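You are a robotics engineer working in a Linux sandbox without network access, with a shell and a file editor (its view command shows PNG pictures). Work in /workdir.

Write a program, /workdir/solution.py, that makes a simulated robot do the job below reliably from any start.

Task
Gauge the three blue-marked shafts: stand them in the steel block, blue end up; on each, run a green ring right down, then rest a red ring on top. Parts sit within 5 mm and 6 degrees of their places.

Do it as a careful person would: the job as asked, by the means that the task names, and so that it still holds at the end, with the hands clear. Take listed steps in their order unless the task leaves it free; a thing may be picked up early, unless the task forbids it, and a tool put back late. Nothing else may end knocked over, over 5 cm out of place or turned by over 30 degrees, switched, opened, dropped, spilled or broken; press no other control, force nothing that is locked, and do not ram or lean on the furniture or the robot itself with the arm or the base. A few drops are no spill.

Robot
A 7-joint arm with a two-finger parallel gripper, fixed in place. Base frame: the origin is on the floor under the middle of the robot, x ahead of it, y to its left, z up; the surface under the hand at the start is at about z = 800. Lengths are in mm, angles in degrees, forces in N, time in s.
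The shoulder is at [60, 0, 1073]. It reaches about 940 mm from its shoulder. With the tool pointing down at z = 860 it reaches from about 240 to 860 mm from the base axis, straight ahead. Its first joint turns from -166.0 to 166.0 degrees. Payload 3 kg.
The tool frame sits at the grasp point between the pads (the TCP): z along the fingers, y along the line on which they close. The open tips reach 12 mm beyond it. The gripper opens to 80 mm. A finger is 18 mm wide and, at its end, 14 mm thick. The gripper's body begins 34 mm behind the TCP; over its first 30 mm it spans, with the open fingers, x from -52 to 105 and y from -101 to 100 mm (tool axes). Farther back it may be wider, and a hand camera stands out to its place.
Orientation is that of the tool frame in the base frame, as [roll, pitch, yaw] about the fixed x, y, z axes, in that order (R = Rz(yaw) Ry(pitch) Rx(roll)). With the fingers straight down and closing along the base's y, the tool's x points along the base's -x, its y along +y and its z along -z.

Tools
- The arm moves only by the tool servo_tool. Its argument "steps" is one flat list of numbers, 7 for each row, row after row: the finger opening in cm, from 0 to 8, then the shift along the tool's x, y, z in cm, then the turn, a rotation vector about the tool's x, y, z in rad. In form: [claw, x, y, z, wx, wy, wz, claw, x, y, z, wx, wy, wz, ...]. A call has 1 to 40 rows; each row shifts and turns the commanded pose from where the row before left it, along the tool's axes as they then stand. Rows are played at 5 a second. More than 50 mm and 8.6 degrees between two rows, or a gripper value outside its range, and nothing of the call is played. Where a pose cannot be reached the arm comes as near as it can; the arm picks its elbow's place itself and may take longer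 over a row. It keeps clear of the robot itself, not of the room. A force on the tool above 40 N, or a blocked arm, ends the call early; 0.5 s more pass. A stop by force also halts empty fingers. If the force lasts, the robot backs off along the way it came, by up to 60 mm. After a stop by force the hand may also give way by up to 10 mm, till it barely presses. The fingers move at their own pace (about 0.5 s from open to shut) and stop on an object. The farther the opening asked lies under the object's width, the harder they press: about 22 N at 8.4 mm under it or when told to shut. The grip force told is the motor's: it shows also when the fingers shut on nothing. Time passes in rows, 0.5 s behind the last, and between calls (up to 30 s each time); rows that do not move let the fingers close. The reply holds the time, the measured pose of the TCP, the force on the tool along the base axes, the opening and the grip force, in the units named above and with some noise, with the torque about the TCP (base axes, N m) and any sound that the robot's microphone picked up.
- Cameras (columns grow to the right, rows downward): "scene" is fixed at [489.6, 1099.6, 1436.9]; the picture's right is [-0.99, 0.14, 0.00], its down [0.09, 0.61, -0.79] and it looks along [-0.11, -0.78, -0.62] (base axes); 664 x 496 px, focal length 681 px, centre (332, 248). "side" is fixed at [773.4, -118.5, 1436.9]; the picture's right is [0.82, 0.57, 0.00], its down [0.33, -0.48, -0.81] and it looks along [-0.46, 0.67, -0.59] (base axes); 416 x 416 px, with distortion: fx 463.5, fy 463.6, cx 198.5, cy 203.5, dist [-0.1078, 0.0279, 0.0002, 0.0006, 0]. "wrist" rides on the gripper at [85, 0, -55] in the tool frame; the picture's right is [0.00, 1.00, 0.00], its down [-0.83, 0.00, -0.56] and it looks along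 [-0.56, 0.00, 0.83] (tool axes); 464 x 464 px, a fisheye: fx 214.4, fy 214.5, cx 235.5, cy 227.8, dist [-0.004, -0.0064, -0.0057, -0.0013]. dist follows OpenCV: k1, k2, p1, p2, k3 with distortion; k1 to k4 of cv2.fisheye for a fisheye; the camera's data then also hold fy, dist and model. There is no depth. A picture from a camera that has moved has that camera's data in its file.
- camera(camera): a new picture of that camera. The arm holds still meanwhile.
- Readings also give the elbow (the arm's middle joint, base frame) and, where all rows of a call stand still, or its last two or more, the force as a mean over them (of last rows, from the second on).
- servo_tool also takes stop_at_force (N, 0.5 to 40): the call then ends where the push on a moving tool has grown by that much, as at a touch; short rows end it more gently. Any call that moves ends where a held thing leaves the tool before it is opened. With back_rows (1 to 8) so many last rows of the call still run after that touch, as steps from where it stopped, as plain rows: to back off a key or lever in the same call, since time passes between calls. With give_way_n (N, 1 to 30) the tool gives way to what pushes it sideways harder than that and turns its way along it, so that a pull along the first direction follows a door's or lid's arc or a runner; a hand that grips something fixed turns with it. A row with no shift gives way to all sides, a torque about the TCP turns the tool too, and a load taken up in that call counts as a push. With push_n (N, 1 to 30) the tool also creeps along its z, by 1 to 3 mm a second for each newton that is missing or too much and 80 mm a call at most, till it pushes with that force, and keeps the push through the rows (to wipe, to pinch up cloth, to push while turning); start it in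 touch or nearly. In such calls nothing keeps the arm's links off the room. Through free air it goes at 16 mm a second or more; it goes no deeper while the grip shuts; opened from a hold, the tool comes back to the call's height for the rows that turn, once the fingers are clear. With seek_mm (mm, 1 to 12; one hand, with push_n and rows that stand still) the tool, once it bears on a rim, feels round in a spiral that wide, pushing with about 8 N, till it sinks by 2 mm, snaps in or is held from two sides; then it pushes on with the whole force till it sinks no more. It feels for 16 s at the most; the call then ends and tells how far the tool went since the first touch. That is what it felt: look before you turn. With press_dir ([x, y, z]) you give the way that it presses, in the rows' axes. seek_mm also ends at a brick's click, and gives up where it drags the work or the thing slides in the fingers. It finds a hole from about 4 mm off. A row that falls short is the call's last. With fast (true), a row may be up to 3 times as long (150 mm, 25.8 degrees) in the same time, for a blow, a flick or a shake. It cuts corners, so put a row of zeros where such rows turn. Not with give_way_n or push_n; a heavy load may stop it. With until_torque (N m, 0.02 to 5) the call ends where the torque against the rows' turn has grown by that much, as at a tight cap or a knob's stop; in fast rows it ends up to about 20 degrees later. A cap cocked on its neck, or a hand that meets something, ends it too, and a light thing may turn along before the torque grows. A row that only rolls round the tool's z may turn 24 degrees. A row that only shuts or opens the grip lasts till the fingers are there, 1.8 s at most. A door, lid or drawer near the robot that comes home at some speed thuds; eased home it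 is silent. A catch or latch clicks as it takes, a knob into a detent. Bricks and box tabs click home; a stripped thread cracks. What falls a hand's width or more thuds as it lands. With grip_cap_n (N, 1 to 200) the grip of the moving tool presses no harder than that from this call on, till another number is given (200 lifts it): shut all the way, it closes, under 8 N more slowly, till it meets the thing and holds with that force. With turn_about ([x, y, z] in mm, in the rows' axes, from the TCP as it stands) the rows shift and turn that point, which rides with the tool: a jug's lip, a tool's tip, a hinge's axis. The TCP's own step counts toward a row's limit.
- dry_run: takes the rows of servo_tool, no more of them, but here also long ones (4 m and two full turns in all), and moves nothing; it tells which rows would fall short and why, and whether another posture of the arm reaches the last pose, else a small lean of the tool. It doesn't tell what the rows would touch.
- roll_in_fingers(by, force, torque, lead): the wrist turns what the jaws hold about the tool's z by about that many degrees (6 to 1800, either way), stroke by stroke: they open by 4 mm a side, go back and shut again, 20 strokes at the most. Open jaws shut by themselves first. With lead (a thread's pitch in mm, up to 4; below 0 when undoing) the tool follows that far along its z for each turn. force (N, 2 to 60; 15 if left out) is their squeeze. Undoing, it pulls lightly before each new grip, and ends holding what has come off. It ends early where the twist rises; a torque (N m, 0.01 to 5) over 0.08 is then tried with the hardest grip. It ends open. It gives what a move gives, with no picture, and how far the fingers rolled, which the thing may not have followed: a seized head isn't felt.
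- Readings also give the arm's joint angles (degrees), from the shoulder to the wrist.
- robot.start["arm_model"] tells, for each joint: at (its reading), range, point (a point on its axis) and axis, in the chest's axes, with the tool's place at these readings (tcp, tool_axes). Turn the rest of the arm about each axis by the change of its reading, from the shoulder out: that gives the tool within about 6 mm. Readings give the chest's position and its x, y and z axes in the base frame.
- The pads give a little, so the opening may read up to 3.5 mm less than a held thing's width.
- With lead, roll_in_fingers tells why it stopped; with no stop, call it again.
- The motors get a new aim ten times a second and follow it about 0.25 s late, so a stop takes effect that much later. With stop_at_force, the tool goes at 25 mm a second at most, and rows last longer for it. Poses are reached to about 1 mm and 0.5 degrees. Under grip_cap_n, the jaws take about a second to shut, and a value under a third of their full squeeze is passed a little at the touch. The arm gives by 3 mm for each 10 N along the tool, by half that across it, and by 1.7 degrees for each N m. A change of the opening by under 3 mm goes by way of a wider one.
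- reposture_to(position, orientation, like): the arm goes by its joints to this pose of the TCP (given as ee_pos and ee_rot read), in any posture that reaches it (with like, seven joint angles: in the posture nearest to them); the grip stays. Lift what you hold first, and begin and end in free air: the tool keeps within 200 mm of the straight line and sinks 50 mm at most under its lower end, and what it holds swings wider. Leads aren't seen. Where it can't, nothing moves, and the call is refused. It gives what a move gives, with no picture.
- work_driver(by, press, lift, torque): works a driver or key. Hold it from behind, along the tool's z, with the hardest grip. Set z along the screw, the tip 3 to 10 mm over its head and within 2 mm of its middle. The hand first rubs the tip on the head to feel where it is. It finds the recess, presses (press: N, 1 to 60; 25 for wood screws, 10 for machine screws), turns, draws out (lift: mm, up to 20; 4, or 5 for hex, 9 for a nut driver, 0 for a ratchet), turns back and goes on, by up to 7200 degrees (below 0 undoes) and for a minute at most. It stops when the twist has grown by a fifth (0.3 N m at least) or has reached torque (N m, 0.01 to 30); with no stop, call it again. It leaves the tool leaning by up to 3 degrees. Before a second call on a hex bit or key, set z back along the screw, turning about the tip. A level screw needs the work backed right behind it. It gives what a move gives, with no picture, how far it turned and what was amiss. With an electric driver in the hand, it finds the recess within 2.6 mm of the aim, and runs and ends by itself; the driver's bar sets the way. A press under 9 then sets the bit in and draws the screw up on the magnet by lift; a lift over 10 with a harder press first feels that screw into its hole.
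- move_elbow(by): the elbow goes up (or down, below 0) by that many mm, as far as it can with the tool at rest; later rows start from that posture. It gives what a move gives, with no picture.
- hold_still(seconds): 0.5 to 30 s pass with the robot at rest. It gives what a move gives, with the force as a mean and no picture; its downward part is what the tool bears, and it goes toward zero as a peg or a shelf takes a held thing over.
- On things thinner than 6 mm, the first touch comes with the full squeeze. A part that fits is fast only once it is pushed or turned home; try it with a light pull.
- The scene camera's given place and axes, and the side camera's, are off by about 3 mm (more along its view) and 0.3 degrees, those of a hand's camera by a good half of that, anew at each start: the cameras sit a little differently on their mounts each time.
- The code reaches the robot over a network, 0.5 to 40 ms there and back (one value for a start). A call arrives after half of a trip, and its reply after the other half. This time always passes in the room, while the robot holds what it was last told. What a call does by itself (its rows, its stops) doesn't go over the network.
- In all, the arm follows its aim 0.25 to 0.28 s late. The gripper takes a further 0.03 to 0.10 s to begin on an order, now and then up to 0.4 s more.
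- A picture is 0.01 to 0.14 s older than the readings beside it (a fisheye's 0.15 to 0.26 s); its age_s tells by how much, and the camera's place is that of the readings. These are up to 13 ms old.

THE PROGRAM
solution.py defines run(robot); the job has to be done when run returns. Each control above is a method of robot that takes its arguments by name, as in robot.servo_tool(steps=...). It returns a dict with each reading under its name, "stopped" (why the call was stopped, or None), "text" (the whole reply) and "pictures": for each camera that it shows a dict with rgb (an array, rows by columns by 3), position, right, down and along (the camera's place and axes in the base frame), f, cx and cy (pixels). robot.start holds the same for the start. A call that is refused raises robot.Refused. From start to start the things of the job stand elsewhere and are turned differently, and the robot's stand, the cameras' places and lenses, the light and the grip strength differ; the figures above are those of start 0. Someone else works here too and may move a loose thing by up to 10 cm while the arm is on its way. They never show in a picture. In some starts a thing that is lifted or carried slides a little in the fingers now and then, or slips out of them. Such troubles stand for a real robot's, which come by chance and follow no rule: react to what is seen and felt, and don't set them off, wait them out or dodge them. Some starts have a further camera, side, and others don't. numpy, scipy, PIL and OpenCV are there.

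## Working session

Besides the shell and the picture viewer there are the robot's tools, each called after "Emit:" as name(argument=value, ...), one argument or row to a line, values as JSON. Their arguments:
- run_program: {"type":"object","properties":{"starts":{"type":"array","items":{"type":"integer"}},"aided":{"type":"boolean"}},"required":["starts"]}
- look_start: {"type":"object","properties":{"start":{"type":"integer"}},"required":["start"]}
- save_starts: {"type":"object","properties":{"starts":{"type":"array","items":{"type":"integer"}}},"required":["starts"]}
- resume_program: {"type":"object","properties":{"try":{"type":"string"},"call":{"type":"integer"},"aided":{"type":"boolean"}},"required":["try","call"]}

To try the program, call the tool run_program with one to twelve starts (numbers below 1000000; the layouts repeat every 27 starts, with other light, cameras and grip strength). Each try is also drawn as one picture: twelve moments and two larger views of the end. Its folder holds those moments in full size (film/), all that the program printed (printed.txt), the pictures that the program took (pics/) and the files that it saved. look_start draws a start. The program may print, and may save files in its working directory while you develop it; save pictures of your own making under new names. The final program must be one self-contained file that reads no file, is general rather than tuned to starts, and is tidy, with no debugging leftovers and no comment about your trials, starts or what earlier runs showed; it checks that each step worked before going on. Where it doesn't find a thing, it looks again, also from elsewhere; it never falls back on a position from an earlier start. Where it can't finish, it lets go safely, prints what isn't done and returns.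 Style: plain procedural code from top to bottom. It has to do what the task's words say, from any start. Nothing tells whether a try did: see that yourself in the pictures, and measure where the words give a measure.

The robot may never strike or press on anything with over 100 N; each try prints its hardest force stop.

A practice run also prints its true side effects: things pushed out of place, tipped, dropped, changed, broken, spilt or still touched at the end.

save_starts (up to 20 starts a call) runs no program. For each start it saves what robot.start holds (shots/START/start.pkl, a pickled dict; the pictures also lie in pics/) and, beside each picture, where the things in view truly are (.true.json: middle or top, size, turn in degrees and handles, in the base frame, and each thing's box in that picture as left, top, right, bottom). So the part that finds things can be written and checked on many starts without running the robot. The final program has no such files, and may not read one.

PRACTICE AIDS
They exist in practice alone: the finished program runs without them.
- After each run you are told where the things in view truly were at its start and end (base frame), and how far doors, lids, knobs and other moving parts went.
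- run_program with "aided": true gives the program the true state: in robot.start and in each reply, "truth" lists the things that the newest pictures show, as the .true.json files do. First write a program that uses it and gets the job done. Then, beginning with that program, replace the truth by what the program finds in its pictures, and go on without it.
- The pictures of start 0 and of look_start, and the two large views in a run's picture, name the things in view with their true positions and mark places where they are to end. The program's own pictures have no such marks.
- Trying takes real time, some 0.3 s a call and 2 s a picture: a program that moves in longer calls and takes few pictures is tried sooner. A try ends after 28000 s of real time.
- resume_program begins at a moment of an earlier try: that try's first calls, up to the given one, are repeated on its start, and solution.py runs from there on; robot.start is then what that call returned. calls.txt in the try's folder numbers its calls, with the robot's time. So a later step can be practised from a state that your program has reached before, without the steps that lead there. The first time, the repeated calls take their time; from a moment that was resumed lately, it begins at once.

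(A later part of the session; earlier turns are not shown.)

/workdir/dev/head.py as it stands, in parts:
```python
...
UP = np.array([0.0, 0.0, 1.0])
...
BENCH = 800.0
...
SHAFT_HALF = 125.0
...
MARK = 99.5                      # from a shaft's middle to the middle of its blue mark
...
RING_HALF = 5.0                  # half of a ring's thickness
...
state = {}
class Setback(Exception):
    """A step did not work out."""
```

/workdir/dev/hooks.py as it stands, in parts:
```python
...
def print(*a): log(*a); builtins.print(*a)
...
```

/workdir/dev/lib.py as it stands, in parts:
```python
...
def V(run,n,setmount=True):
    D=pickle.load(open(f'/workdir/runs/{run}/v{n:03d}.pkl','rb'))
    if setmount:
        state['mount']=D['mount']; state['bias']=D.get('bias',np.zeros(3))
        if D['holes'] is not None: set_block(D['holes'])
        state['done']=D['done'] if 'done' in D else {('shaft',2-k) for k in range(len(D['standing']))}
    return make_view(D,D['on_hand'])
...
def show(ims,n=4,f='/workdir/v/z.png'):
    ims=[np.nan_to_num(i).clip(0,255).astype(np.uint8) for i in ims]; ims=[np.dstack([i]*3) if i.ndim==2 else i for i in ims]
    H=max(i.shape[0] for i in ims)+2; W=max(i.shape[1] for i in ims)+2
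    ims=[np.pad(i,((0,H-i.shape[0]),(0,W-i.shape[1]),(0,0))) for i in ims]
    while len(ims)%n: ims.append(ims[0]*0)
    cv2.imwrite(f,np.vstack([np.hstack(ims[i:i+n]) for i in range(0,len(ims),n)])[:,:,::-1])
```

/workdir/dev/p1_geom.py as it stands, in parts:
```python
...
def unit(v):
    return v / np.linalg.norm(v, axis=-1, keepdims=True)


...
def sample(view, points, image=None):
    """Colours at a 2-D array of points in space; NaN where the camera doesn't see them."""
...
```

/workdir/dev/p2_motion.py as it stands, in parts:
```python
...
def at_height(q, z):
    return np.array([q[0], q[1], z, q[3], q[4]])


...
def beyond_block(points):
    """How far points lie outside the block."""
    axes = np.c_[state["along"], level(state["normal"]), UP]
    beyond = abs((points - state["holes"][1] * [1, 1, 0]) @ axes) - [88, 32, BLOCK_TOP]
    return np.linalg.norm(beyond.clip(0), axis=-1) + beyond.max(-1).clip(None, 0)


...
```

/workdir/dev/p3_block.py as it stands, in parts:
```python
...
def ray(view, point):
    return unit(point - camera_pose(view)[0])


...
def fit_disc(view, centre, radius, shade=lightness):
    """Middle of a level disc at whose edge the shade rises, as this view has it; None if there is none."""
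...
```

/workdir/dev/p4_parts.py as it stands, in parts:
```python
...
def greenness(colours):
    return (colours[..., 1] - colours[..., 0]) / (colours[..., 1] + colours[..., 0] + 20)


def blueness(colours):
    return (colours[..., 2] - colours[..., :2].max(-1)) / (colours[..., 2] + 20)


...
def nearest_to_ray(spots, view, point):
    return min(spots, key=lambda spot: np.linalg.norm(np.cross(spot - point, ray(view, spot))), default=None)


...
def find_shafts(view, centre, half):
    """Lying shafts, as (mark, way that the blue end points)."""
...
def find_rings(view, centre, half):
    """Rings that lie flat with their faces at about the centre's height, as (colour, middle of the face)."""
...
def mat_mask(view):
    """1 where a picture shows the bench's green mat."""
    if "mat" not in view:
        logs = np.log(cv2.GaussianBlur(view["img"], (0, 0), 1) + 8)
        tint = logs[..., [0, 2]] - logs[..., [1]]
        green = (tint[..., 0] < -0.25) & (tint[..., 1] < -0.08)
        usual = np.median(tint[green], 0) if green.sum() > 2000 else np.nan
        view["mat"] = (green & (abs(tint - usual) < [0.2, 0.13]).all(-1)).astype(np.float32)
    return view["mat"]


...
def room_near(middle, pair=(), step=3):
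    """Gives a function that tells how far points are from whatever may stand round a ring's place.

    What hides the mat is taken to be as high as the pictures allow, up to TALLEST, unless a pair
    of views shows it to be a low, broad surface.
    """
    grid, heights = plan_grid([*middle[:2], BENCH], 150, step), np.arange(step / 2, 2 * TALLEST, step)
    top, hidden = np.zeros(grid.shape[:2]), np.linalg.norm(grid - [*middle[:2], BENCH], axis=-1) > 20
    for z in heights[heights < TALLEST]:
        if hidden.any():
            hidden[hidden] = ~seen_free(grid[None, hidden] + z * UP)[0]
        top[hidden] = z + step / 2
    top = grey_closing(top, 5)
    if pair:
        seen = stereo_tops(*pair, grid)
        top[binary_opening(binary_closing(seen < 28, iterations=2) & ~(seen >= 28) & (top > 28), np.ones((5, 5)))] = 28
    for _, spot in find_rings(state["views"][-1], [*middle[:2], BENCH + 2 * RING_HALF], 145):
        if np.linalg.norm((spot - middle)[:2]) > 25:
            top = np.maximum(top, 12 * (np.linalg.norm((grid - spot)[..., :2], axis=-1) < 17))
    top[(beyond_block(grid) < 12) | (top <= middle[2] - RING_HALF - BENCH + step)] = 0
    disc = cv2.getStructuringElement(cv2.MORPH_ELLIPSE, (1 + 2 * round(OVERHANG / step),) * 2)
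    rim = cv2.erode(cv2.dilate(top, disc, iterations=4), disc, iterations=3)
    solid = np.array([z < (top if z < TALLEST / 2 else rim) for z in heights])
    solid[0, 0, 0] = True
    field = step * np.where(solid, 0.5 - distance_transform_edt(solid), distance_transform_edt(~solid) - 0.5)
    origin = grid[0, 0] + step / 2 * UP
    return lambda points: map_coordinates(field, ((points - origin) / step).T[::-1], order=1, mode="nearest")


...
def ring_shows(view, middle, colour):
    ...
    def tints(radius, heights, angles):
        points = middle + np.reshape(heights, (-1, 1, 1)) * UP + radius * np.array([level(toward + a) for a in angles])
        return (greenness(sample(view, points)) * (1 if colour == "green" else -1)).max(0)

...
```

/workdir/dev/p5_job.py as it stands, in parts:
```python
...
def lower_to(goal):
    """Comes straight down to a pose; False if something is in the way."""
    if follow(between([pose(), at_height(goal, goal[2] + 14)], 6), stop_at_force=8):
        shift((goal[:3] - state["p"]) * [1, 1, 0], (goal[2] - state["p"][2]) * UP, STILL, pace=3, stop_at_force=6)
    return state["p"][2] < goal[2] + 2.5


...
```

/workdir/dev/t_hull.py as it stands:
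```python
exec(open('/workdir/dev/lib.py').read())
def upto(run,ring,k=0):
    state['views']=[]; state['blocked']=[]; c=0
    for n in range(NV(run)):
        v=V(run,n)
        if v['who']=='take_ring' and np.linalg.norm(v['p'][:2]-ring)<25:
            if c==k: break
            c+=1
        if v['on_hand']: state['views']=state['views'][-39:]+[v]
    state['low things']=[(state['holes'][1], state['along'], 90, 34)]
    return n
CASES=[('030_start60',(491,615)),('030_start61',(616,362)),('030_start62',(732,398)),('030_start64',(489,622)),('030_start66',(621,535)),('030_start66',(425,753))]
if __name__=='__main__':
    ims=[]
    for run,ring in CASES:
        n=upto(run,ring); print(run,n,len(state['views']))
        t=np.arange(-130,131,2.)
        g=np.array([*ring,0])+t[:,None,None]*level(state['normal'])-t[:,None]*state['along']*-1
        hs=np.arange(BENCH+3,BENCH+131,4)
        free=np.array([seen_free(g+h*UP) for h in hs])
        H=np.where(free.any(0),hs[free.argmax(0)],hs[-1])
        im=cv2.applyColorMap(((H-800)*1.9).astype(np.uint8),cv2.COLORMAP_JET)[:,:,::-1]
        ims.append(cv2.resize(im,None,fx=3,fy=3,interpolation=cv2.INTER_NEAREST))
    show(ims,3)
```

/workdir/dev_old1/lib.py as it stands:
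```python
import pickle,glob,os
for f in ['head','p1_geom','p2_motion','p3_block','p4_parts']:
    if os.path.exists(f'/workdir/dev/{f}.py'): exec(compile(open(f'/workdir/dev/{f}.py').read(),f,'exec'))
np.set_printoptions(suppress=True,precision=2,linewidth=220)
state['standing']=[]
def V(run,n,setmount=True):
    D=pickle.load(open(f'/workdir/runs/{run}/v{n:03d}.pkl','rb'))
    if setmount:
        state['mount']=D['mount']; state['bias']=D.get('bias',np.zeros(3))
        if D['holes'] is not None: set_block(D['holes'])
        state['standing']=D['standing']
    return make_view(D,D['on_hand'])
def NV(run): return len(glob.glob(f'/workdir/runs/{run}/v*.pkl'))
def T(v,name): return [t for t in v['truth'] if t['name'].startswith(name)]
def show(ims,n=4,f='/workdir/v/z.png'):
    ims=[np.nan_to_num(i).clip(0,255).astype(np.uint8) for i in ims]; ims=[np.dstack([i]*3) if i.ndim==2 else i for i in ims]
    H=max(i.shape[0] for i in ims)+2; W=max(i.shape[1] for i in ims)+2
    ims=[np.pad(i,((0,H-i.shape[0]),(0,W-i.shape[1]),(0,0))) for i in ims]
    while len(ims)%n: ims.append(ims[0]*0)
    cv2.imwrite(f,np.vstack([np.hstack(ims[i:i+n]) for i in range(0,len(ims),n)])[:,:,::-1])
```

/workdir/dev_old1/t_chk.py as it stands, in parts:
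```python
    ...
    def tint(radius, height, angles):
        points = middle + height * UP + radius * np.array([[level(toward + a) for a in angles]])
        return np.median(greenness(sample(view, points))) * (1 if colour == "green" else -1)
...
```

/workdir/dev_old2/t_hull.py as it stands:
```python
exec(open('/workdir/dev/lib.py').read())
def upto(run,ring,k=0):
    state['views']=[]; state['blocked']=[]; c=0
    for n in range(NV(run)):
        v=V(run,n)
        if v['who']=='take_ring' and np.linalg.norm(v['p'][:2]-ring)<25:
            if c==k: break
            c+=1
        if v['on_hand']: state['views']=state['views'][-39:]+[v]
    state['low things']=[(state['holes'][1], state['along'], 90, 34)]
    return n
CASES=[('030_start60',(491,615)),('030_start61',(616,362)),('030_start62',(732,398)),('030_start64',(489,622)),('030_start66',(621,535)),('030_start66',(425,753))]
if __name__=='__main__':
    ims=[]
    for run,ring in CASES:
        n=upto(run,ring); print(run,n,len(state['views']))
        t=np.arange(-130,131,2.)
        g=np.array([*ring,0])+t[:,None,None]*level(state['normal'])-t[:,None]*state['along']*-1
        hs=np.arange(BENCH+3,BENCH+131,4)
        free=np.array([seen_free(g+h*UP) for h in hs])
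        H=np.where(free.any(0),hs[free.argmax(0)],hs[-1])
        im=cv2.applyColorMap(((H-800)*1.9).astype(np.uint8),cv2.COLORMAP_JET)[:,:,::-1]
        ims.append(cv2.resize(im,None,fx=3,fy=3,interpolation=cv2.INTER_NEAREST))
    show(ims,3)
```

```bash
cd /workdir; cat dev/p5_job.py; cat dev/hooks.py; cat build.sh
```

```text
def lookout(forward, aside, z, turn=0):
    place = state["holes"][1] + forward * level(state["normal"]) + aside * state["along"]
    state["opening"] = 80
    travel(*with_room([make_pose([*place[:2], z], state["normal"] + turn, 0)]))
    return look()


def inspect():
    """Looks at the block and notes what is done; looks from elsewhere too before it strikes a step off."""
    seen, empty, state["perched"] = set(), set(), {}
    ease_arm()
    for forward, aside in [(-120, 0), (-140, 45), (-100, -45)]:
        view = state["overview"] = lookout(forward, aside, SAFE_Z)
        for index, hole in enumerate(state["holes"]):
            if hole_is_empty(view, hole):
                empty.add(index)
            elif mark_is_up(view, hole):
                seen.add(("shaft", index))
            if ring_shows(view, hole + RING_HALF * UP, "green") > 0.07:
                seen.add(("green", index))
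        for colour, index in state["brought"]:
            height = ring_on_top(view, state["holes"][index], colour)
            if height and colour == "red" and height < STEP_Z + RING_HALF + 5.5:
                seen.add((colour, index))
            elif height and (colour == "red" or STEP_Z + 2 < height < SHAFT_TOP + RING_HALF + 2):
                state["perched"][colour, index] = height
        log("   inspect", "missing", state["done"] - seen, "extra", seen - state["done"], empty, state["perched"])
        if state["done"] <= seen:
            break
    standing = {index for part, index in state["done"] | seen if part == "shaft"} - empty
    state["done"] = {("shaft", index) for index in standing} | {step for step in seen if step[1] in standing}


# ---------------------------------------------------------------- picking up and putting down

def lookouts():
    """Yields views of the bench round the block, from one place after another."""
    yield state["overview"]
    for place in [(-130, 0, 1010), (-110, 200, 980), (-110, -200, 980)]:
        yield lookout(*place)
    yield look("scene")
    for place in [(60, 0, SAFE_Z), (-200, 0, SAFE_Z, 90), (-200, 0, SAFE_Z, -90)]:
        yield lookout(*place)


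def times_tried(point):
    return sum(np.linalg.norm((point - other)[:2]) < 20 for other in state["tried"])


def holding(width):
    return abs(state["gap"] - width) < 3.5


def lower_to(goal):
    """Comes straight down to a pose; False if something is in the way."""
    if follow(between([pose(), at_height(goal, goal[2] + 14)], 6), stop_at_force=8):
        shift((goal[:3] - state["p"]) * [1, 1, 0], (goal[2] - state["p"][2]) * UP, STILL, pace=3, stop_at_force=6)
    return state["p"][2] < goal[2] + 2.5


def take(grasp, width):
    """Comes down to a grasp and shuts the fingers on a thing of this width."""
    if not lower_to(grasp):
        state["blocked"].append(grasp)
        raise Setback("something is in the way of the hand")
    set_fingers(0)
    state["trail"] = [pose()]
    look()  # DEV
    if not holding(width):
        raise Setback("the fingers did not get hold of the part")


def lift(width):
    here = pose()
    follow([within_reach(q) for q in between([here, at_height(here, here[2] + 14)], 5)
            + between([at_height(here, here[2] + 14), at_height(here, min(here[2] + 70, SAFE_Z))], 15)])
    check_grip(width)


def check_grip(width):
    if not holding(width):
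        raise Setback("the part slipped out of the fingers")


def withdraw():
    """Takes whatever the hand still holds back the way it came, lets go of it there and rises."""
    if state["opening"] == 0:
        if state["gap"] > 4:
            source, *rows = state["trail"]
            here = pose()
            rows = rows[:1 + np.argmin([np.linalg.norm(q - here) for q in rows])] if rows else []
            rows = [q for q in rows[::-1] if np.linalg.norm(q - source) > 20]
            if rows:
                follow(between([here, rows[0]], 10) + rows)
            if np.linalg.norm(state["p"] - source[:3]) < 60:
                lower_to(source)
            else:
                shift((BENCH + 12 - state["p"][2]) * UP, pace=5, stop_at_force=5)
        set_fingers(state["gap"] + 13, grip_cap_n=200)
    rise()


def measure_shaft(mark, way):
    """Looks at a lying shaft from two places; gives its middle and the way of its blue end, or None."""
    sights, side = [], unit(np.cross(UP, way))
    side *= np.sign(side @ (mark - state["holes"][1]))
    state["opening"] = 80
    for place in with_room([make_pose(mark - 45 * way + aside * side + 120 * UP, bearing(way), -20) for aside in (70, 0)]):
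        travel(place)
        view = look()
        mark = mark_near(view, mark, 30 if sights else 60)
        if mark is None:
            return None
        sights.append((view, mark))
    mark, miss = crossing(sights)
    if miss > 1.5 or not BENCH < mark[2] < BENCH + 90:
        return None
    best = np.array([bearing(way), 0.0])
    for span in (20, 3, 0.6):
        angles = best + np.stack(np.meshgrid(*[np.linspace(-span, span, 21)] * 2), -1).reshape(-1, 2)
        ways = np.array([frame(heading, pitch + 90)[:, 2] for heading, pitch in angles])
        score = sum(ridge(view, mark, ways) for view, _ in sights)
        best = angles[score.argmax()]
    log("   shaft", mark, miss, best, score.max())
    if score.max() < 0.24:
        return None
    for height in (ON_REST, BENCH + 5):
        if abs(mark[2] - height) < 2.5 and abs(best[1]) < 3:
            mark = mark + ray(view, mark) * (height - mark[2]) / ray(view, mark)[2]
            headings = best[0] + np.linspace(-1.5, 1.5, 61)
            best = [headings[ridge(view, mark, np.array([level(h) for h in headings])).argmax()], 0]
    way = frame(best[0], best[1] + 90)[:, 2]
    return mark - MARK * way, way


def pick_shaft():
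    """Takes up the lying shaft nearest to the block; gives its plain tip and its way in the tool's axes."""
    for view in lookouts():
        shafts = find_shafts(view, state["holes"][1], 480)
        shafts.sort(key=lambda s: (times_tried(s[0]) // 3, -(s[0] - MARK * s[1]) @ level(state["normal"])))
        for mark, way in shafts:
            state["tried"].append(mark)
            found = measure_shaft(mark, way)
            if found is None:
                break
            middle, way = found
            pitch = np.degrees(np.arcsin(way[2]))
            grasp = make_pose([*middle[:2], max(middle[2] + 1, BENCH + 16)], bearing(way), SHAFT_TILT - 90 + pitch)
            state["opening"] = 24
            travel(at_height(grasp, grasp[2] + 70))
            if ridge(look(), middle + MARK * way, way[None], np.arange(70, 216, 5))[0] < 0.12:
                raise Setback("the shaft is no longer where it was")
            take(grasp, 10)
            held = in_hand(middle - SHAFT_HALF * way) * [1, 0, 1], unit(state["R"].T @ way * [1, 0, 1])
            lift(10)
            return held
    raise Setback("no loose shaft was found")


def bore_near(view, colour, spot, half):
    """The middle of the face of the ring of this colour that the view shows nearest to a spot, or None."""
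    found = nearest_to_ray([face for c, face in find_rings(view, spot, half) if c == colour], view, spot)
    return None if found is None else fit_disc(view, found, 5.1)


def measure_ring(colour, spot):
    """Looks at a ring from two places; gives its middle, or None."""
    sights, heading = [], bearing(spot)
    state["opening"] = 80
    for place in with_room([make_pose(spot + 25 * level(heading) + aside * level(heading + 90) + 125 * UP, heading, 0)
                            for aside in (35, -35)]):
        travel(place)
        view = look()
        spot = bore_near(view, colour, spot, 45 if sights else 70)
        if spot is None:
            return None
        sights.append((view, spot))
    face, miss = crossing(sights)
    log("   ring", face, miss)
    if miss > 1.5 or not BENCH + 6 < face[2] < BENCH + 55:
        return None
    if face[2] < BENCH + 2 * RING_HALF + 1.5:
        face = np.mean([p + ray(v, p) * (BENCH + 9.5 - p[2]) / ray(v, p)[2] for v, p in sights], 0)
    return face + (0.5 - RING_HALF) * UP


def ring_grasp(middle, heading, tilt):
    """The pose with the fingertips just over what the ring lies on."""
    t = np.radians(tilt)
    height = 12 * np.cos(t) + 9 * abs(np.sin(t)) + 1.2 - RING_HALF
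    return make_pose(middle + height * (UP - np.clip(np.tan(t), -0.33, 0.33) * level(heading)), heading, tilt)


def over_shaft(index, tilt):
    """The pose over a shaft's top, turned a little away from its neighbours."""
    return make_pose([*state["holes"][index][:2], SHAFT_TOP + 34], state["normal"] + 19 * (1 - index), tilt)


def can_thread(tilt):
    return tilt > -1 and all(arm_at(over_shaft(index, tilt))[4] < MAX_REACH for index in range(3))


def hand_skin(opening):
    """Points all over the fingers and the lower part of the hand, in the tool's axes."""
    points = []
    for low, high in hand_boxes(opening)[:7]:
        box = np.stack(np.meshgrid(*[np.linspace(a, b, 2 + int((b - a) / 7)) for a, b in zip(low, high)]), -1).reshape(-1, 3)
        points.append(box[((box == low) | (box == high)).any(1)])
    return np.vstack(points)


def plan_grasp(middle, room_at, done=None, tilts=(0, 5, 9, 14, 18, 22, 27, -9, -18, -27, -36)):
    """The best grasp of a ring and its cost: clear of the obstacles and of the things near by, fit for threading."""
    skin, points, options = hand_skin(RING_OPENING), obstacles(done), []
    tall = points[points[:, 4] == 1]
    for tilt in tilts:
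        unfit = not can_thread(tilt)
        for turn in range(-105, 196, 5):
            grasp = ring_grasp(middle, bearing(middle) + turn, tilt)
            places = grasp[:3] + skin @ frame(*grasp[3:]).T
            room, danger = room_at(places), np.interp(places[:, 2] - BENCH, [10, 50, TALLEST], [70, 30, 8])
            risk = ((danger * (1 - room / 8).clip(0, 1) ** 2 - room.clip(None, 0)).max()
                    + 2.5 * max(0, 3.5 - beyond_block(places).min()) ** 2)
            blocked = sum(np.linalg.norm((q - grasp) / [15, 15, 60, 12, 8]) < 1 for q in state["blocked"])
            options.append((0.04 * abs(tilt) + 0.008 * abs(turn) + 6 * unfit + 25 * blocked + risk, grasp))
    best = None, np.inf
    for cost, grasp in sorted(options, key=lambda option: option[0]):
        if cost < best[1]:
            column = [within_reach(at_height(grasp, grasp[2] + z)) for z in (0, 55, 125, 195)]
            bend, reach = arm_at(at_height(grasp, grasp[2] + 40))[3:]
            room = clearance(column, tall, RING_OPENING)
            cost += (0.04 * max(0, 25 - room) ** 2 + 200 * (room < 4)
                     + 0.5 * max(0, reach - MAX_REACH + 8) + 0.2 * max(0, 5 - bend))
            best = min(best, (grasp, cost), key=lambda plan: plan[1])
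    return best


def take_ring(colour, middle):
    """Takes up the ring just measured; gives its middle in the tool's axes and the tool's tilt."""
    grasp, cost = plan_grasp(middle, room_near(middle, state["views"][-2:]))
    log("   ring grasp", grasp, cost)
    if cost > 190:
        raise Setback("there is no room to grip the %s ring" % colour)
    state["opening"] = RING_OPENING
    travel(at_height(grasp, grasp[2] + 100))
    view, face = look(), middle + RING_HALF * UP
    bores = [spot for _, spot in find_rings(view, face, 40)] + [fit_disc(view, face, 5.1)]
    if not any(bore is not None and np.linalg.norm(bore - face) < 3.5 for bore in bores):
        raise Setback("the %s ring is no longer where it was" % colour)
    take(grasp, 32)
    held = in_hand(middle) * [1, 0, 1], grasp[4]
    lift(32)
    return held


def set_aside(tilt):
    """Lays the held ring on open mat near by, where it can be gripped with the shafts standing."""
    grid = plan_grid([*state["holes"][1][:2], BENCH + RING_HALF], 400, 4)
    mat = np.nan_to_num(sample(state["overview"], grid, mat_mask(state["overview"]))) > 0.5
    free = 4 * cv2.distanceTransform(np.pad(mat, 1).astype(np.uint8), cv2.DIST_L2, 5)[1:-1, 1:-1]
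    from_row = np.linalg.norm(grid[..., None, :] - state["holes"], axis=-1).min(-1)
    merit = (100 - 0.02 * np.linalg.norm(grid - state["p"], axis=-1) - 0.3 * (55 - free).clip(0)
             - 0.15 * (190 - from_row).clip(0) - 0.1 * (abs(np.linalg.norm(grid[..., :2], axis=-1) - 560) - 200).clip(0))
    spots = grid[peaks((merit * (free > 28)).astype(np.float32), 1, 15)][:3]
    if not len(spots):
        raise Setback("there is no free place for a ring")
    plans = [plan_grasp(spot, room_near(spot), tilts=[tilt]) for spot in spots]
    goal = min(enumerate(plans), key=lambda plan: plan[0] + plan[1][1])[1][0]
    log("   set aside", goal, [p[1] for p in plans], spots.tolist())
    glide(at_height(pose(), max(state["p"][2], BLOCK_TOP + 85)))
    travel(at_height(goal, BLOCK_TOP + 85))
    check_grip(32)
    if not lower_to(goal) and state["p"][2] > goal[2] + 9:
        raise Setback("something is in the way of the ring")
    set_fingers(RING_OPENING)
    rise()


def pick_ring(colour):
    """Takes up a loose ring of this colour, the one nearest to the block first."""
    for view in lookouts():
        spots = [(times_tried(spot) // 2, not on_mat, np.linalg.norm(spot - state["holes"][1]), *spot)
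                 for c, spot, on_mat in loose_rings(view) if c == colour]
        for spot in np.reshape(sorted(spots), (-1, 6))[:3, 3:]:
            state["tried"].append(spot)
            middle = measure_ring(colour, spot)
            if middle is not None:
                return take_ring(colour, middle)
    raise Setback("no loose %s ring was found" % colour)


def retake_ring(colour, index, height):
    """Grips a ring that has stuck at the very top of a shaft."""
    state["brought"].remove((colour, index))
    tilt = next(tilt for tilt in (0, 9, 18, 27) if can_thread(tilt) or tilt == 27)
    middle = np.array([*state["holes"][index][:2], height])
    state["opening"] = 42
    travel(over_shaft(index, tilt))
    take(ring_grasp(middle - UP, over_shaft(index, tilt)[3], tilt), 32)
    return in_hand(middle) * [1, 0, 1], tilt


def hemmed_in(middle):
    """Whether a ring will be harder to grip once the shafts stand."""
    room_at, finished = room_near(middle), [(part, index) for part in ("shaft", "green", "red") for index in range(3)]
    log("   near", middle, plan_grasp(middle, room_at, finished), plan_grasp(middle, room_at))
    return plan_grasp(middle, room_at, finished)[1] > plan_grasp(middle, room_at)[1] + 2


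def make_room():
    """Moves away the rings that the standing shafts would hem in."""
    easy = []
    for _ in range(10):
        try:
            ease_arm()
            state["overview"] = lookout(-130, 0, 1010)
            note_low_things(state["overview"])
            for colour, spot, on_mat in loose_rings(state["overview"]):
                if (not on_mat or times_tried(spot) > 3 or np.linalg.norm(state["holes"] - spot, axis=1).min() > 180
                        or any(np.linalg.norm(spot - other) < 10 for other in easy)):
                    continue
                if hemmed_in(spot - RING_HALF * UP):
                    break
                easy.append(spot)
            else:
                return
            state["tried"].append(spot)
            middle = measure_ring(colour, spot)
            if middle is not None:
                set_aside(take_ring(colour, middle)[1])
        except (Setback, state["robot"].Refused) as reason:
            recover(reason)


# ---------------------------------------------------------------- putting together

def work_down(point, hole, goal, play, spread, force, tries):
    """Lowers a held point over a hole to below the goal height; after each touch it tries the likeliest place left."""
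    spots = plan_grid(STILL, 3 * spread + play, 0.1)
    chance = np.exp(-0.5 * (spots ** 2).sum(-1) / spread ** 2)
    for _ in range(tries):
        likely = cv2.GaussianBlur(chance, (0, 0), 7 * play)
        way = hole + spots[np.unravel_index(likely.argmax(), likely.shape)] - in_room(point)
        shift(3 * UP, way * [1, 1, 0], STILL, (goal - 6 - in_room(point)[2]) * UP, pace=1.6, stop_at_force=force)
        landed = in_room(point)
        log("   feel", landed - hole * [1, 1, 0])
        if landed[2] < goal or state["gap"] < 4:
            break
        chance *= 1 - 0.85 * np.exp(-(((hole + spots - landed)[..., :2] ** 2).sum(-1) / play ** 2) ** 2)
    return landed[2] < goal


def find_tip(tip, hole):
    """Where the held shaft's tip is now: its height by a touch on the block, the rest by its outline beside the hole."""
    ahead, side = level(pose()[3]), level(pose()[3] + 90)
    shift((hole[2] + 12 - in_room(tip)[2]) * UP, pace=5)
    shift((hole + 13 * side - in_room(tip)) * [1, 1, 0], -24 * UP, pace=1.6, stop_at_force=4)
    touch = state["p"][2]
    shift(6 * UP, STILL, STILL, pace=5)
    view = look()
    places = np.array([*in_room(tip)[:2], hole[2] + state["p"][2] - touch]) + np.reshape(
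        np.arange(-10, 14, 0.2)[:, None, None] * ahead + np.arange(-2, 2.1, 0.2)[:, None] * side, (-1, 1, 3))
    spokes = np.array([level(pose()[3] + angle) for angle in range(110, 251, 10)])
    grey = np.log(40 + np.array([sample(view, places + radius * spokes).mean(-1) for radius in (3, 4.2, 5.8, 7)]).clip(0))
    found = places[np.nan_to_num(grey[2:].min(0) - grey[:2].max(0)).mean(1).argmax(), 0] - CHAMFER * ahead
    seen = fit_disc(view, hole, 4.5)
    log("   tip", touch, (found - in_room(tip)) @ np.c_[ahead, side, UP], seen is not None and (hole - seen) @ np.c_[ahead, side])
    tip = in_hand(found if seen is None else found + hole - seen)
    shift((hole - in_room(tip)) * [1, 1, 0], STILL, pace=4)
    return tip


def seat_shaft(tip, hole, tries):
    """Works the tip into the hole and pushes the shaft home; if it stops short, it is let right itself first."""
    if not work_down(tip, hole, hole[2] - 8, 0.5, 0.8, 4, tries):
        return False
    shift((hole[2] - HOLE_DEPTH - 3 - in_room(tip)[2]) * UP, pace=2, stop_at_force=7)
    log("   depth", in_room(tip) - hole)
    if in_room(tip)[2] > hole[2] - HOLE_DEPTH + 1.5:
        set_fingers(16)
        set_fingers(0)
        shift(-HOLE_DEPTH * UP, pace=2, stop_at_force=7)
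        log("   depth", in_room(tip) - hole)
    return True


def stand_shaft(index):
    hole, normal = state["holes"][index], state["normal"]
    tip, up = pick_shaft()
    tilt = np.degrees(np.arctan2(-up[0], -up[2]))
    over = max((make_pose(hole + 40 * UP - frame(normal + turn, tilt) @ tip, normal + turn, tilt) for turn in (50, 0, -50)),
               key=lambda q: min(15, room_along([at_height(q, q[2] - 70)])))
    glide(at_height(pose(), SAFE_Z), make_pose(at_height(over, SAFE_Z)[:3] - 130 * level(normal), normal + 90, tilt - 90),
          at_height(over, SAFE_Z) - [*(50 * level(over[3])), 0, 0], over)
    check_grip(10)
    look()  # DEV
    shift((hole[2] + 6 - in_room(tip)[2]) * UP, pace=4, stop_at_force=4)
    for tries in (3, 5, 5, 8):
        if seat_shaft(tip, hole, tries):
            break
        check_grip(10)
        tip = find_tip(tip, hole)
    else:
        raise Setback("the shaft does not go into its hole")
    check_grip(10)
    set_fingers(34)
    state["done"].add(("shaft", index))
    rise()


def run_down(middle, index):
    """Guides a threaded ring down its shaft in a light grip, with the hand swung out of the shaft's way."""
    set_fingers(0, grip_cap_n=3)
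    centre, heading = in_room(middle), state["normal"] + 35 * (1 - index)
    turns = np.linspace(pose()[3:], make_pose(centre, heading, RING_TILT)[3:], 16)[1:]
    if follow([make_pose(centre - frame(*turn) @ middle, *turn) for turn in turns]):
        top = make_pose([*state["holes"][index][:2], centre[2]] - frame(heading, RING_TILT) @ middle, heading, RING_TILT)
        follow(between([pose(), at_height(top, top[2] - 10), at_height(top, BLOCK_TOP + 40)], 6), stop_at_force=8)
    log("   let go at", in_room(middle) - state["holes"][index])
    look()  # DEV


def place_ring(colour, index):
    hole = state["holes"][index]
    height = state["perched"].get((colour, index))
    middle, tilt = retake_ring(colour, index, height) if height else pick_ring(colour)
    if not height and not can_thread(tilt):
        return set_aside(tilt)
    bottom = middle - RING_HALF * frame(0, tilt).T @ UP
    state["brought"].add((colour, index))
    if not height:
        over = over_shaft(index, tilt)
        over[:2] -= (frame(*over[3:]) @ middle)[:2]
        glide(at_height(pose(), SAFE_Z), over)
        check_grip(32)
        look()  # DEV
        shift((SHAFT_TOP + 8 - in_room(bottom)[2]) * UP, pace=4, stop_at_force=4)
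    if colour == "green":
        threaded = work_down(bottom, hole, STEP_Z - 5, 0.6, 0.9, 7, 20)
    else:
        threaded = any(work_down(bottom, hole, STEP_Z + 2, 1.6, spread, 4, tries) or in_room(bottom)[2] < SHAFT_TOP - 3
                       for spread, tries in [(1.0, 4), (1.8, 12)])
    check_grip(32)
    if not threaded:
        raise Setback("the ring does not go onto its shaft")
    if colour == "green":
        run_down(middle, index)
    set_fingers(42, grip_cap_n=200)
    state["done"].add((colour, index))
    rise()


def open_steps():
    steps = [("shaft", index) for index in (2, 1, 0)] + [(colour, index) for colour in ("green", "red") for index in range(3)]
    return [step for step in steps if step not in state["done"]]


def describe(part, index):
    return "%s at the %s hole" % (part if part == "shaft" else part + " ring", ("right", "middle", "left")[index])


def recover(reason):
    print("Setback:", reason)
    for _ in range(3):
        try:
            return withdraw()
        except (Setback, state["robot"].Refused) as hindrance:
            print("While drawing back:", hindrance)


def gauge_shafts():
    """Does the steps in their order, and lets a look at the block decide which one is next."""
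    needs, tries = {"green": "shaft", "red": "green"}, []
    for _ in range(9 * TRIES):
        try:
            inspect()
            steps = [(part, index) for part, index in open_steps() if tries.count((part, index)) < TRIES
                     and (part == "shaft" or (needs[part], index) in state["done"])]
            if not steps:
                return
            part, index = steps[0]
            tries.append(steps[0])
            log("== step", part, index)
            if part == "shaft":
                stand_shaft(index)
            else:
                place_ring(part, index)
        except (Setback, state["robot"].Refused) as reason:
            recover(reason)


def run(robot):
    state.clear()
    state.update({"robot": robot, "opening": 80, "mount": np.zeros(6), "bias": np.zeros(3), "done": set(),
                  "brought": set(), "views": [], "low things": [], "trail": [], "tried": [], "blocked": []})
    note(robot.start)
    if find_block():
        make_room()
        gauge_shafts()
    else:
        print("The steel block was not found.")
    for step in open_steps():
        print("Not done:", describe(*step))


# ---- development hooks (not part of the final program)
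import pickle, sys, traceback
np.set_printoptions(suppress=True, precision=2, linewidth=220)
DEV = {"n": 0, "truth": {}}
import builtins
def log(*a):
    with open("log.txt", "a") as f: builtins.print(*a, file=f)
def print(*a): log(*a); builtins.print(*a)
def look(camera="wrist"):
    r = state["robot"].camera(camera=camera); P = r["pictures"][camera]
    if r.get("truth") is not None: DEV["last"] = r["truth"]
    who = sys._getframe(1).f_code.co_name
    D = dict(P, p=state["p"], R=state["R"], truth=r.get("truth"), mount=state["mount"], bias=state["bias"], who=who, gap=state["gap"], on_hand=camera == "wrist", holes=state.get("holes"), done=set(state["done"]))
    pickle.dump(D, open("v%03d.pkl" % DEV["n"], "wb")); log("[pic %d %s %s]" % (DEV["n"], camera, who)); DEV["n"] += 1
    for t in r.get("truth") or []:
        c = np.array(t["centre"])
        if np.linalg.norm(c - state["p"]) < 60 and state["gap"] < 34 and ("ring" in t["name"] or "marked" in t["name"]): log("      truly in hand", t["name"], in_hand(c).round(1), c, t["yaw"], t["tilt"], t["foot_top_z"])
    view = make_view(P, camera == "wrist")
    if view["on_hand"]: state["views"] = state["views"][-39:] + [view]
    return view
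_note = note
KNOWN = {'time_s','ee_pos','ee_rot','wrist_force','torque','finger_gap','finger_force','joint angles','stopped','text','pictures','elbow','chest position','chest axes','truth','arm_model',"joints allow a turn about the tool's z of",'mean force'}
def note(r):
    _note(r); DEV["c"] = DEV.get("c", -1) + 1
    f = sys._getframe(1); names = []
    while f and len(names) < 5: names.append(f.f_code.co_name); f = f.f_back
    log("  t%.0f c%d" % (r["time_s"], DEV["c"] + DEV["n"]), "<".join(n for n in names if n not in ("play", "run", "<module>"))[:44], pose().round(1), "F", r["wrist_force"], "gap", r["finger_gap"], [int(a) for a in r["joint angles"]], (r["stopped"] or "")[:60], [(k, str(r[k])[:90]) for k in r if k not in KNOWN and not k.startswith("stopped")] or "")
    return r
def truth(name): return [t for t in DEV.get("last", []) if t["name"].startswith(name)]
cd /workdir; cat dev/head.py dev/p1_geom.py dev/p2_motion.py dev/p3_block.py dev/p4_parts.py dev/p5_job.py dev/hooks.py $1 > solution.py; python3 -m pyflakes solution.py 2>/dev/null | grep -v redefin; python3 -c "exec(open('solution.py').read())"
```

```bash
cd /workdir; mkdir -p dev_old3; cp dev/*.py dev_old3/; python3 - <<'E'
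import re
p='dev/p5_job.py'; s=open(p).read()
s=s.replace('''    found = nearest_to_ray([face for c, face in find_rings(view, spot, half) if c == colour], view, spot)
    return None if found is None else fit_disc(view, found, 5.1)
''','''    found = nearest_to_ray([face for c, face in find_rings(view, spot, half) if c == colour], view, spot)
    if found is None:
        return None
    fits = fit_disc(view, found, 5.1), fit_disc(view, found, 13.2, lambda colours: tint(colours, colour))
    return next((fit for fit in fits if fit is not None), found + unit(ray(view, found) * [1, 1, 0]))
''')
s=s.replace('''    if miss > 1.5 or not BENCH + 6 < face[2] < BENCH + 55:
        return None
    if face[2] < BENCH + 2 * RING_HALF + 1.5:''','''    if miss > 1.5 or not BENCH + 5 < face[2] < BENCH + 55:
        return None
    if face[2] < BENCH + 2 * RING_HALF + 3:''')
s=s.replace("9 * abs(np.sin(t)) + 1.2 - RING_HALF","9 * abs(np.sin(t)) + 1.5 - RING_HALF")
s=s.replace('''    if not lower_to(goal) and state["p"][2] > goal[2] + 9:
        raise Setback("something is in the way of the ring")
''','''    if not lower_to(at_height(goal, goal[2] + 2)) and state["p"][2] > goal[2] + 9:
        raise Setback("something is in the way of the ring")
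''')
open(p,'w').write(s)
p='dev/p4_parts.py'; s=open(p).read()
s=s.replace('''def blueness(colours):''','''def tint(colours, colour):
    return greenness(colours) * (1 if colour == "green" else -1)


def blueness(colours):''')
s=s.replace('''(greenness(sample(view, points)) * (1 if colour == "green" else -1)).max(0)''','''tint(sample(view, points), colour).max(0)''')
s=s.replace('''        tint = logs[..., [0, 2]] - logs[..., [1]]
        green = (tint[..., 0] < -0.25) & (tint[..., 1] < -0.08)
        usual = np.median(tint[green], 0) if green.sum() > 2000 else np.nan
        view["mat"] = (green & (abs(tint - usual) < [0.2, 0.13]).all(-1)).astype(np.float32)''','''        hue = logs[..., [0, 2]] - logs[..., [1]]
        green = (hue[..., 0] < -0.25) & (hue[..., 1] < -0.08)
        usual = np.median(hue[green], 0) if green.sum() > 2000 else np.nan
        view["mat"] = (green & (abs(hue - usual) < [0.2, 0.13]).all(-1)).astype(np.float32)''')
s=s.replace('''    top[(beyond_block(grid) < 12) |''','''    for mark, way in find_shafts(state["overview"], middle, 380):
        offset = grid - mark + MARK * way
        top = np.maximum(top, 27 * ((abs(offset @ way) < SHAFT_HALF + 3) & (abs(offset @ np.cross(UP, way)) < 7)))
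    top[(beyond_block(grid) < 12) |''')
open(p,'w').write(s)
E
sh build.sh; cat dev/t_plan.py; cat dev/lib.py; cat dev/odd.py; cat dev/lg.sh; grep -n "set aside" -A12 runs/032_start69/log.txt | cut -c1-220 | head -60
```

```text
__name__='x'
exec(open('/workdir/dev/t_hull.py').read())
import sys,time
def true_room(g,v,ring):
    P=g[:3]+hand_skin(RING_OPENING)@frame(*g[3:]).T
    d=P-state['holes'][1]*[1,1,0]; L=np.c_[d@level(state['normal']),d@state['along'],d[:,2]]
    out={}
    for name,(u0,u1,v0,v1,z) in dict(crate=(76,266,-60,240,875),blue=(76,266,245,545,875),roll=(105,145,-290,-148,868),motor=(150,230,-300,-160,890),plate=(76,240,-325,-120,820),block=(-32,32,-88,88,838),comb=(-90,38,297,440,822)).items():
        b=np.maximum([u0,v0,0]-L,L-[u1,v1,z])
        if name in('crate','blue'): q=b[:,:2]+20; b=np.c_[np.linalg.norm(q.clip(0),axis=1)+q.max(1).clip(None,0)-20,b[:,2]]
        out[name]=(np.linalg.norm(b.clip(0),axis=1)+b.max(1).clip(None,0)).min()
    for t in v['truth']:
        if 'ring' in t['name'] and np.linalg.norm(np.array(t['centre'][:2])-ring[:2])>20 and t['centre'][2]<820:
            b=np.c_[np.linalg.norm(P[:,:2]-t['centre'][:2],axis=1)-16,P[:,2]-810]; out['ring']=min(out.get('ring',99),(np.linalg.norm(b.clip(0),axis=1)+b.max(1).clip(None,0)).min())
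    return {k:int(round(x)) for k,x in out.items() if x<12}
for run in sorted(os.path.basename(r) for a in sys.argv[1:] for r in glob.glob('/workdir/runs/'+a)):
    state['views']=[]; did=[]; lows=None
    for n in range(NV(run)):
        v=V(run,n)
        if v['who']=='lookout' and lows is None:
            lows=state['low things']=[(state['holes'][1], state['along'], 90, 34)]; note_low_things(v)
        if v['who']=='take_ring':
            t=min([t for t in v['truth'] if 'ring' in t['name']],key=lambda t:np.linalg.norm(np.array(t['centre'][:2])-v['p'][:2]))
            m=np.array(t['centre'],float); key=(tuple(m),len(state['done'])>0)
            if key not in did:
                did.append(key); t0=time.time(); F=room_near(m,state['views'][-2:]); t1=time.time(); g,c=plan_grasp(m,F); t2=time.time()
                d=m-state['holes'][1]; tr=true_room(g,v,m)
                if c>4 or min(tr.values(),default=99)<7: print(run,n,t['name'][0],len(state['done']),(round(d@level(state['normal'])),round(d@state['along'])),'head %.0f tilt %.0f cost %.1f'%(g[3]-state['normal'],g[4],c),tr,'%.1f %.1fs'%(t1-t0,t2-t1))
        if v['on_hand'] and v['who'] not in ('take','place_ring','run_down','stand_shaft'): state['views']=state['views'][-39:]+[v]
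import pickle,glob,os
for f in ['head','p1_geom','p2_motion','p3_block','p4_parts','p5_job']:
    if os.path.exists(f'/workdir/dev/{f}.py'): exec(compile(open(f'/workdir/dev/{f}.py').read(),f,'exec'))
np.set_printoptions(suppress=True,precision=2,linewidth=220)
state.update({'done':set(),'mount':np.zeros(6),'bias':np.zeros(3),'views':[],'low things':[],'blocked':[],'tried':[],'trail':[],'opening':80})
def log(*a): print(*a)
def V(run,n,setmount=True):
    D=pickle.load(open(f'/workdir/runs/{run}/v{n:03d}.pkl','rb'))
    if setmount:
        state['mount']=D['mount']; state['bias']=D.get('bias',np.zeros(3))
        if D['holes'] is not None: set_block(D['holes'])
        state['done']=D['done'] if 'done' in D else {('shaft',2-k) for k in range(len(D['standing']))}
    return make_view(D,D['on_hand'])
def NV(run): return len(glob.glob(f'/workdir/runs/{run}/v*.pkl'))
def T(v,name): return [t for t in v['truth'] if t['name'].startswith(name)]
def show(ims,n=4,f='/workdir/v/z.png'):
    ims=[np.nan_to_num(i).clip(0,255).astype(np.uint8) for i in ims]; ims=[np.dstack([i]*3) if i.ndim==2 else i for i in ims]
    H=max(i.shape[0] for i in ims)+2; W=max(i.shape[1] for i in ims)+2
    ims=[np.pad(i,((0,H-i.shape[0]),(0,W-i.shape[1]),(0,0))) for i in ims]
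    while len(ims)%n: ims.append(ims[0]*0)
    cv2.imwrite(f,np.vstack([np.hstack(ims[i:i+n]) for i in range(0,len(ims),n)])[:,:,::-1])
import sys,glob,re,os
for run in sorted(r for a in sys.argv[1:] for r in glob.glob('/workdir/runs/'+a)):
    L=open(run+'/log.txt').read().split('\n'); hops=[]; odd=[]; ease=0; aside=0; costs=[]; let=[]
    for l in L:
        if l.startswith('== step'): hops.append([l.split()[2][0]+l.split()[3],0])
        if l.startswith('   feel'): hops[-1][1]+=1
        if l.startswith('   tip'): hops[-1][0]+='T'
        if l.startswith('   set aside'): aside+=1
        if l.startswith('   let go'): let.append(int(float(l.strip(' ]').split()[-1])))
        if l.startswith('   ring grasp'): costs.append(int(float(l.split()[-1])))
        if l.startswith('  t'):
            who=l.split()[2]
            if who.startswith('ease_arm'): ease+=1
            if ('out of reach' in l or 'stopped in' in l or 'ended' in l) and not re.search('work_down|find_tip|shift<seat_shaft',who): odd.append(re.sub(r' +',' ',re.sub(r'F \[[^]]*\]|\[\(.out of reach[^,]*,[^,]*,','',l))[:210])
        if 'inspect missing' in l and ('missing set() extra set()' not in l or not l.endswith('{}')): odd.append(l[:150])
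        if l.startswith(('Setback','While','Not done')): odd.append(l[:100])
    print(os.path.basename(run),' '.join('%s:%d'%tuple(h) for h in hops),'| ease',ease,'aside',aside,'costs',costs,'let',let)
    for o in odd[:int(os.environ.get('N',8))]: print('    ',o)
#!/bin/sh
grep -v "^  t" runs/$1/log.txt | sed -e 's/np.float64//g; s/array//g; s/      truly in hand/   TIH/; s/blue-marked //; s/ ring gauge//' | python3 -c "
import sys,re
out=''
for l in sys.stdin:
    l=l.rstrip()
    if l.startswith('[pic'):
        out+='['+l.split()[1]+']'; continue
    if l.startswith('   inspect ['):
        a,b=l[11:].split(' expected '); a=eval(a[:a.index(']')+1]); b=eval(b)
        l='   inspect missing %s extra %s'%(set(b)-set(a),set(a)-set(b))
    if l.startswith('   feel') :
        out+=' f'+re.sub(' +',' ',l[7:]); continue
    print(out+re.sub(' +',' ',l)[:170]); out=''
"
32:   set aside [377.05 524.81 813.94  79.33   5.  ] [np.float64(0.43417597337929703), np.float64(0.4), np.float64(0.2)] [[377.1969275897891, 525.5798141057062, 805.0], [277.1969275897891, 505.57981410570625, 805.0], [36
33-  t67 c26 follow<glide<set_aside<make_room [431.2 569.9 924.2  52.7   5. ] F [0.1, -0.6, -0.1] gap 31.5 [48, 29, 9, 100, -7, 45, 8]  
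34-  t69 c27 follow<glide<travel<set_aside [378.7 528.3 923.3  79.2   4.9] F [-0.5, -0.4, -0.1] gap 31.5 [42, 21, 16, 115, -7, 39, -15]  
35-  t74 c28 follow<lower_to<set_aside<make_room [374.9 523.9 827.9  79.6   5.2] F [0.4, 0.1, -0.3] gap 31.5 [44, 31, 14, 117, -10, 28, -14]  
36-  t76 c29 shift<lower_to<set_aside<make_room [377.8 524.8 814.2  79.7   5.2] F [-0.7, 0.1, 1.7] gap 31.5 [45, 32, 12, 116, -10, 27, -15]  
37-  t76 c30 shift<set_fingers<set_aside<make_room [377.7 524.8 813.2  79.7   5.2] F [1.2, -0.6, 0.4] gap 42.4 [45, 32, 12, 116, -10, 27, -15] stopped in row 1: the force on the tool passed its limit at  [('stops so far'
38-  t78 c31 follow<rise<set_aside<make_room [377.  523.7 834.9  79.7   5.3] F [0.2, 0.3, -1.0] gap 42.4 [45, 30, 13, 117, -9, 28, -15]  [('stops so far', '1, the hardest at 40 N')]
39-  t81 c32 follow<glide<rise<set_aside [ 377.6  525.9 1094.    79.7    5.3] F [0.5, 0.8, 0.1] gap 42.4 [40, 8, 18, 106, 0, 60, -20]  [('stops so far', '1, the hardest at 40 N')]
40-  t84 c33 follow<glide<travel<lookout [ 494.9  309.4 1008.2   45.1    0.1] F [1.0, 0.0, 0.0] gap 79.6 [28, 1, 7, 126, 0, 51, -9]  [('stops so far', '1, the hardest at 40 N')]
41-[pic 11 wrist lookout]
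42-  t87 c35 follow<glide<travel<lookout [ 502.3  317.3 1096.6   44.9   -0.3] F [0.0, 0.2, 0.2] gap 79.6 [27, -1, 7, 116, 0, 65, -9]  [('stops so far', '1, the hardest at 40 N')]
43-[pic 12 wrist lookout]
44-   inspect missing set() extra set() {0, 1, 2} {}
```

```bash
cd /workdir; sed -i "s/        if v\['who'\]=='lookout' and lows is None:/        if v['who']=='lookout': state['overview']=v\n        if v['who']=='lookout' and lows is None:/" dev/t_plan.py; time python3 dev/t_plan.py '032_start77' '032_start70' '032_start69'; cat dev/slips.py
```

```text
032_start69 34 g 3 (-14, 132) head -40 tilt 9 cost 0.8 {'crate': 12, 'block': 6} 2.4 1.5s
032_start77 9 g 0 (-104, 118) head 59 tilt 0 cost 74.7 {'block': 10} 2.0 1.5s
import re,sys,glob,numpy as np
for d in sorted(sum([glob.glob('/workdir/runs/'+a) for a in sys.argv[1:]],[])):
    out=[];last=None;who=None
    for l in open(d+'/log.txt'):
        if l.startswith('[pic'): who=l.split()[3].strip(']'); n=l.split()[1]
        if 'lower_onto' in l: last=None
        m=re.match(r'\s+truly in hand (.*?) \[(.*?)\] \[(.*?)\] (\S+) (\S+)',l)
        if m:
            p=np.array(m[2].split(),float)
            if abs(p[1])<8:
                if last is not None and last[0]==m[1] and np.linalg.norm(p-last[1])>2.0: out.append('pic %s %s %s %s->%s tilt %s'%(n,who,m[1][:5],last[1],p,m[5]))
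                if last is None or last[0]==m[1]: last=(m[1],p)
    print(d.split('/')[-1],*out,sep='\n   ')
real	1m23.125s
user	1m16.239s
sys	0m5.801s
```

```bash
cd /workdir; python3 - <<'E'
exec(open('dev/lib.py').read())
ims=[]
for n in (6,7,8,9):
    v=V('032_start77',n); print(n,v['who']); ims.append(v['img'])
show(ims,2)
for t in v['truth']: print(t['name'],t['centre'],t.get('size'))
E
sh dev/lg.sh 032_start77 | head -20
```

```text
6 lookout
7 measure_ring
8 measure_ring
9 take_ring
blue-marked shaft [393.0, 355.0, 821.0] [250.0, 10.0, 10.0]
blue-marked shaft [421.0, 384.0, 821.0] [250.0, 10.0, 10.0]
blue-marked shaft [449.0, 413.0, 821.0] [250.0, 10.0, 10.0]
green ring gauge [289.0, 526.0, 805.0] [32.0, 32.0, 10.0]
green ring gauge [358.0, 483.0, 805.0] [32.0, 32.0, 10.0]
green ring gauge [365.0, 611.0, 805.0] [32.0, 32.0, 10.0]
red ring gauge [618.0, 340.0, 805.0] [32.0, 32.0, 10.0]
red ring gauge [641.0, 231.0, 805.0] [32.0, 32.0, 10.0]
red ring gauge [666.0, 302.0, 805.0] [32.0, 32.0, 10.0]
long shaft rest [421.0, 384.0, 811.0] [164.0, 116.0, 23.0]
gauge block [515.0, 472.0, 819.0] [176.0, 64.0, 38.0]
notched comb [284.0, 670.0, 811.0] [11.0, 123.0, 22.0]
notched comb [250.0, 697.0, 811.0] [11.0, 123.0, 22.0]
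reject crate [573.0, 658.0, 837.0] [300.0, 190.0, 75.0]
stiff lot tag [131.0, 640.0, 834.0] [85.0, 3.0, 58.0]
tag stand [131.0, 640.0, 810.0] [60.0, 32.0, 20.0]
[0][1][2][3][4][5][6] near [357.33 482.71 805. ] (([355.33, 485.73, 815.98, 123.49, -27. ]), (8.657693102271585)) (([357.33, 482.71, 813.2 , 123.49, 0. ]), (2.547150648217752))
[7][8] ring [357.63 482.34 811. ] 0.22659357804672334
 ring grasp [357.92 482.74 813.2 123.45 0. ] 2.5059203641412493
[9]Setback: something is in the way of the hand
[10] near [357.33 482.71 805. ] (([355.23, 485.36, 815.39, -51.51, 18. ]), (2.454930138738101)) (([355.23, 485.36, 815.39, -51.51, 18. ]), (2.453475285634893))
 near [363.33 611.71 805. ] (([363.33, 611.71, 813.2 , 9.29, 0. ]), (0.4000376485994925)) (([363.33, 611.71, 813.2 , 9.29, 0. ]), (0.4000376485994925))
 near [616.33 340.71 805. ] (([615.55, 340.79, 813.94, -6.07, 5. ]), (34.84407214569855)) (([613.01, 341.36, 815.39, 168.93, -18. ]), (26.84550783001637))
[11][12] ring [616.83 339.74 810.27] 0.08600664663350181
 ring grasp [617.06 339.87 813.2 13.85 0. ] 0.12
[13][14] TIH red [-1.4 -0.2 8.8] [618. 340. 805.] -5.0 0 [800.0, 810.0]
 set aside [546.33 244.71 813.2 24.13 0. ] [(0.0), (0.704971306511482), (0.16)] [[546.3288031871756, 244.7120049192373, 805.0], [718.3288031871756, 240.7120049192373, 805
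[15] near [664.33 301.71 805. ] (([662.85, 301.47, 814.46, 9.43, 9. ]), (0.48)) (([664.33, 301.71, 813.2 , 14.43, 0. ]), (0.09508967551103623))
[16] inspect missing set() extra set() {0, 1, 2} {}
== step shaft 2
[17][18] shaft [374.79 477.73 822.64] 0.3752780170034172 [138.54 0.6 ] 0.72572684
[19][20] TIH shaft [-1.7 40.2 -0.6] [422. 383. 821.] -41.0 7 [815.0, 827.0]
 TIH shaft [-1.2 -0.1 -0.3] [449. 413. 821.] -41.0 37 [814.0, 828.0]
[21] TIH shaft [-1.2 -0. -0.2] [ 475. 512. 1003.] 32.0 90 [878.0, 1128.0]
 f [ 0.58 0.35 838.03] f [ 0.2 -0.04 826.73] depth [ 0.08 0.08 -30.17]
[22] inspect missing set() extra set() {0, 1} {}
```

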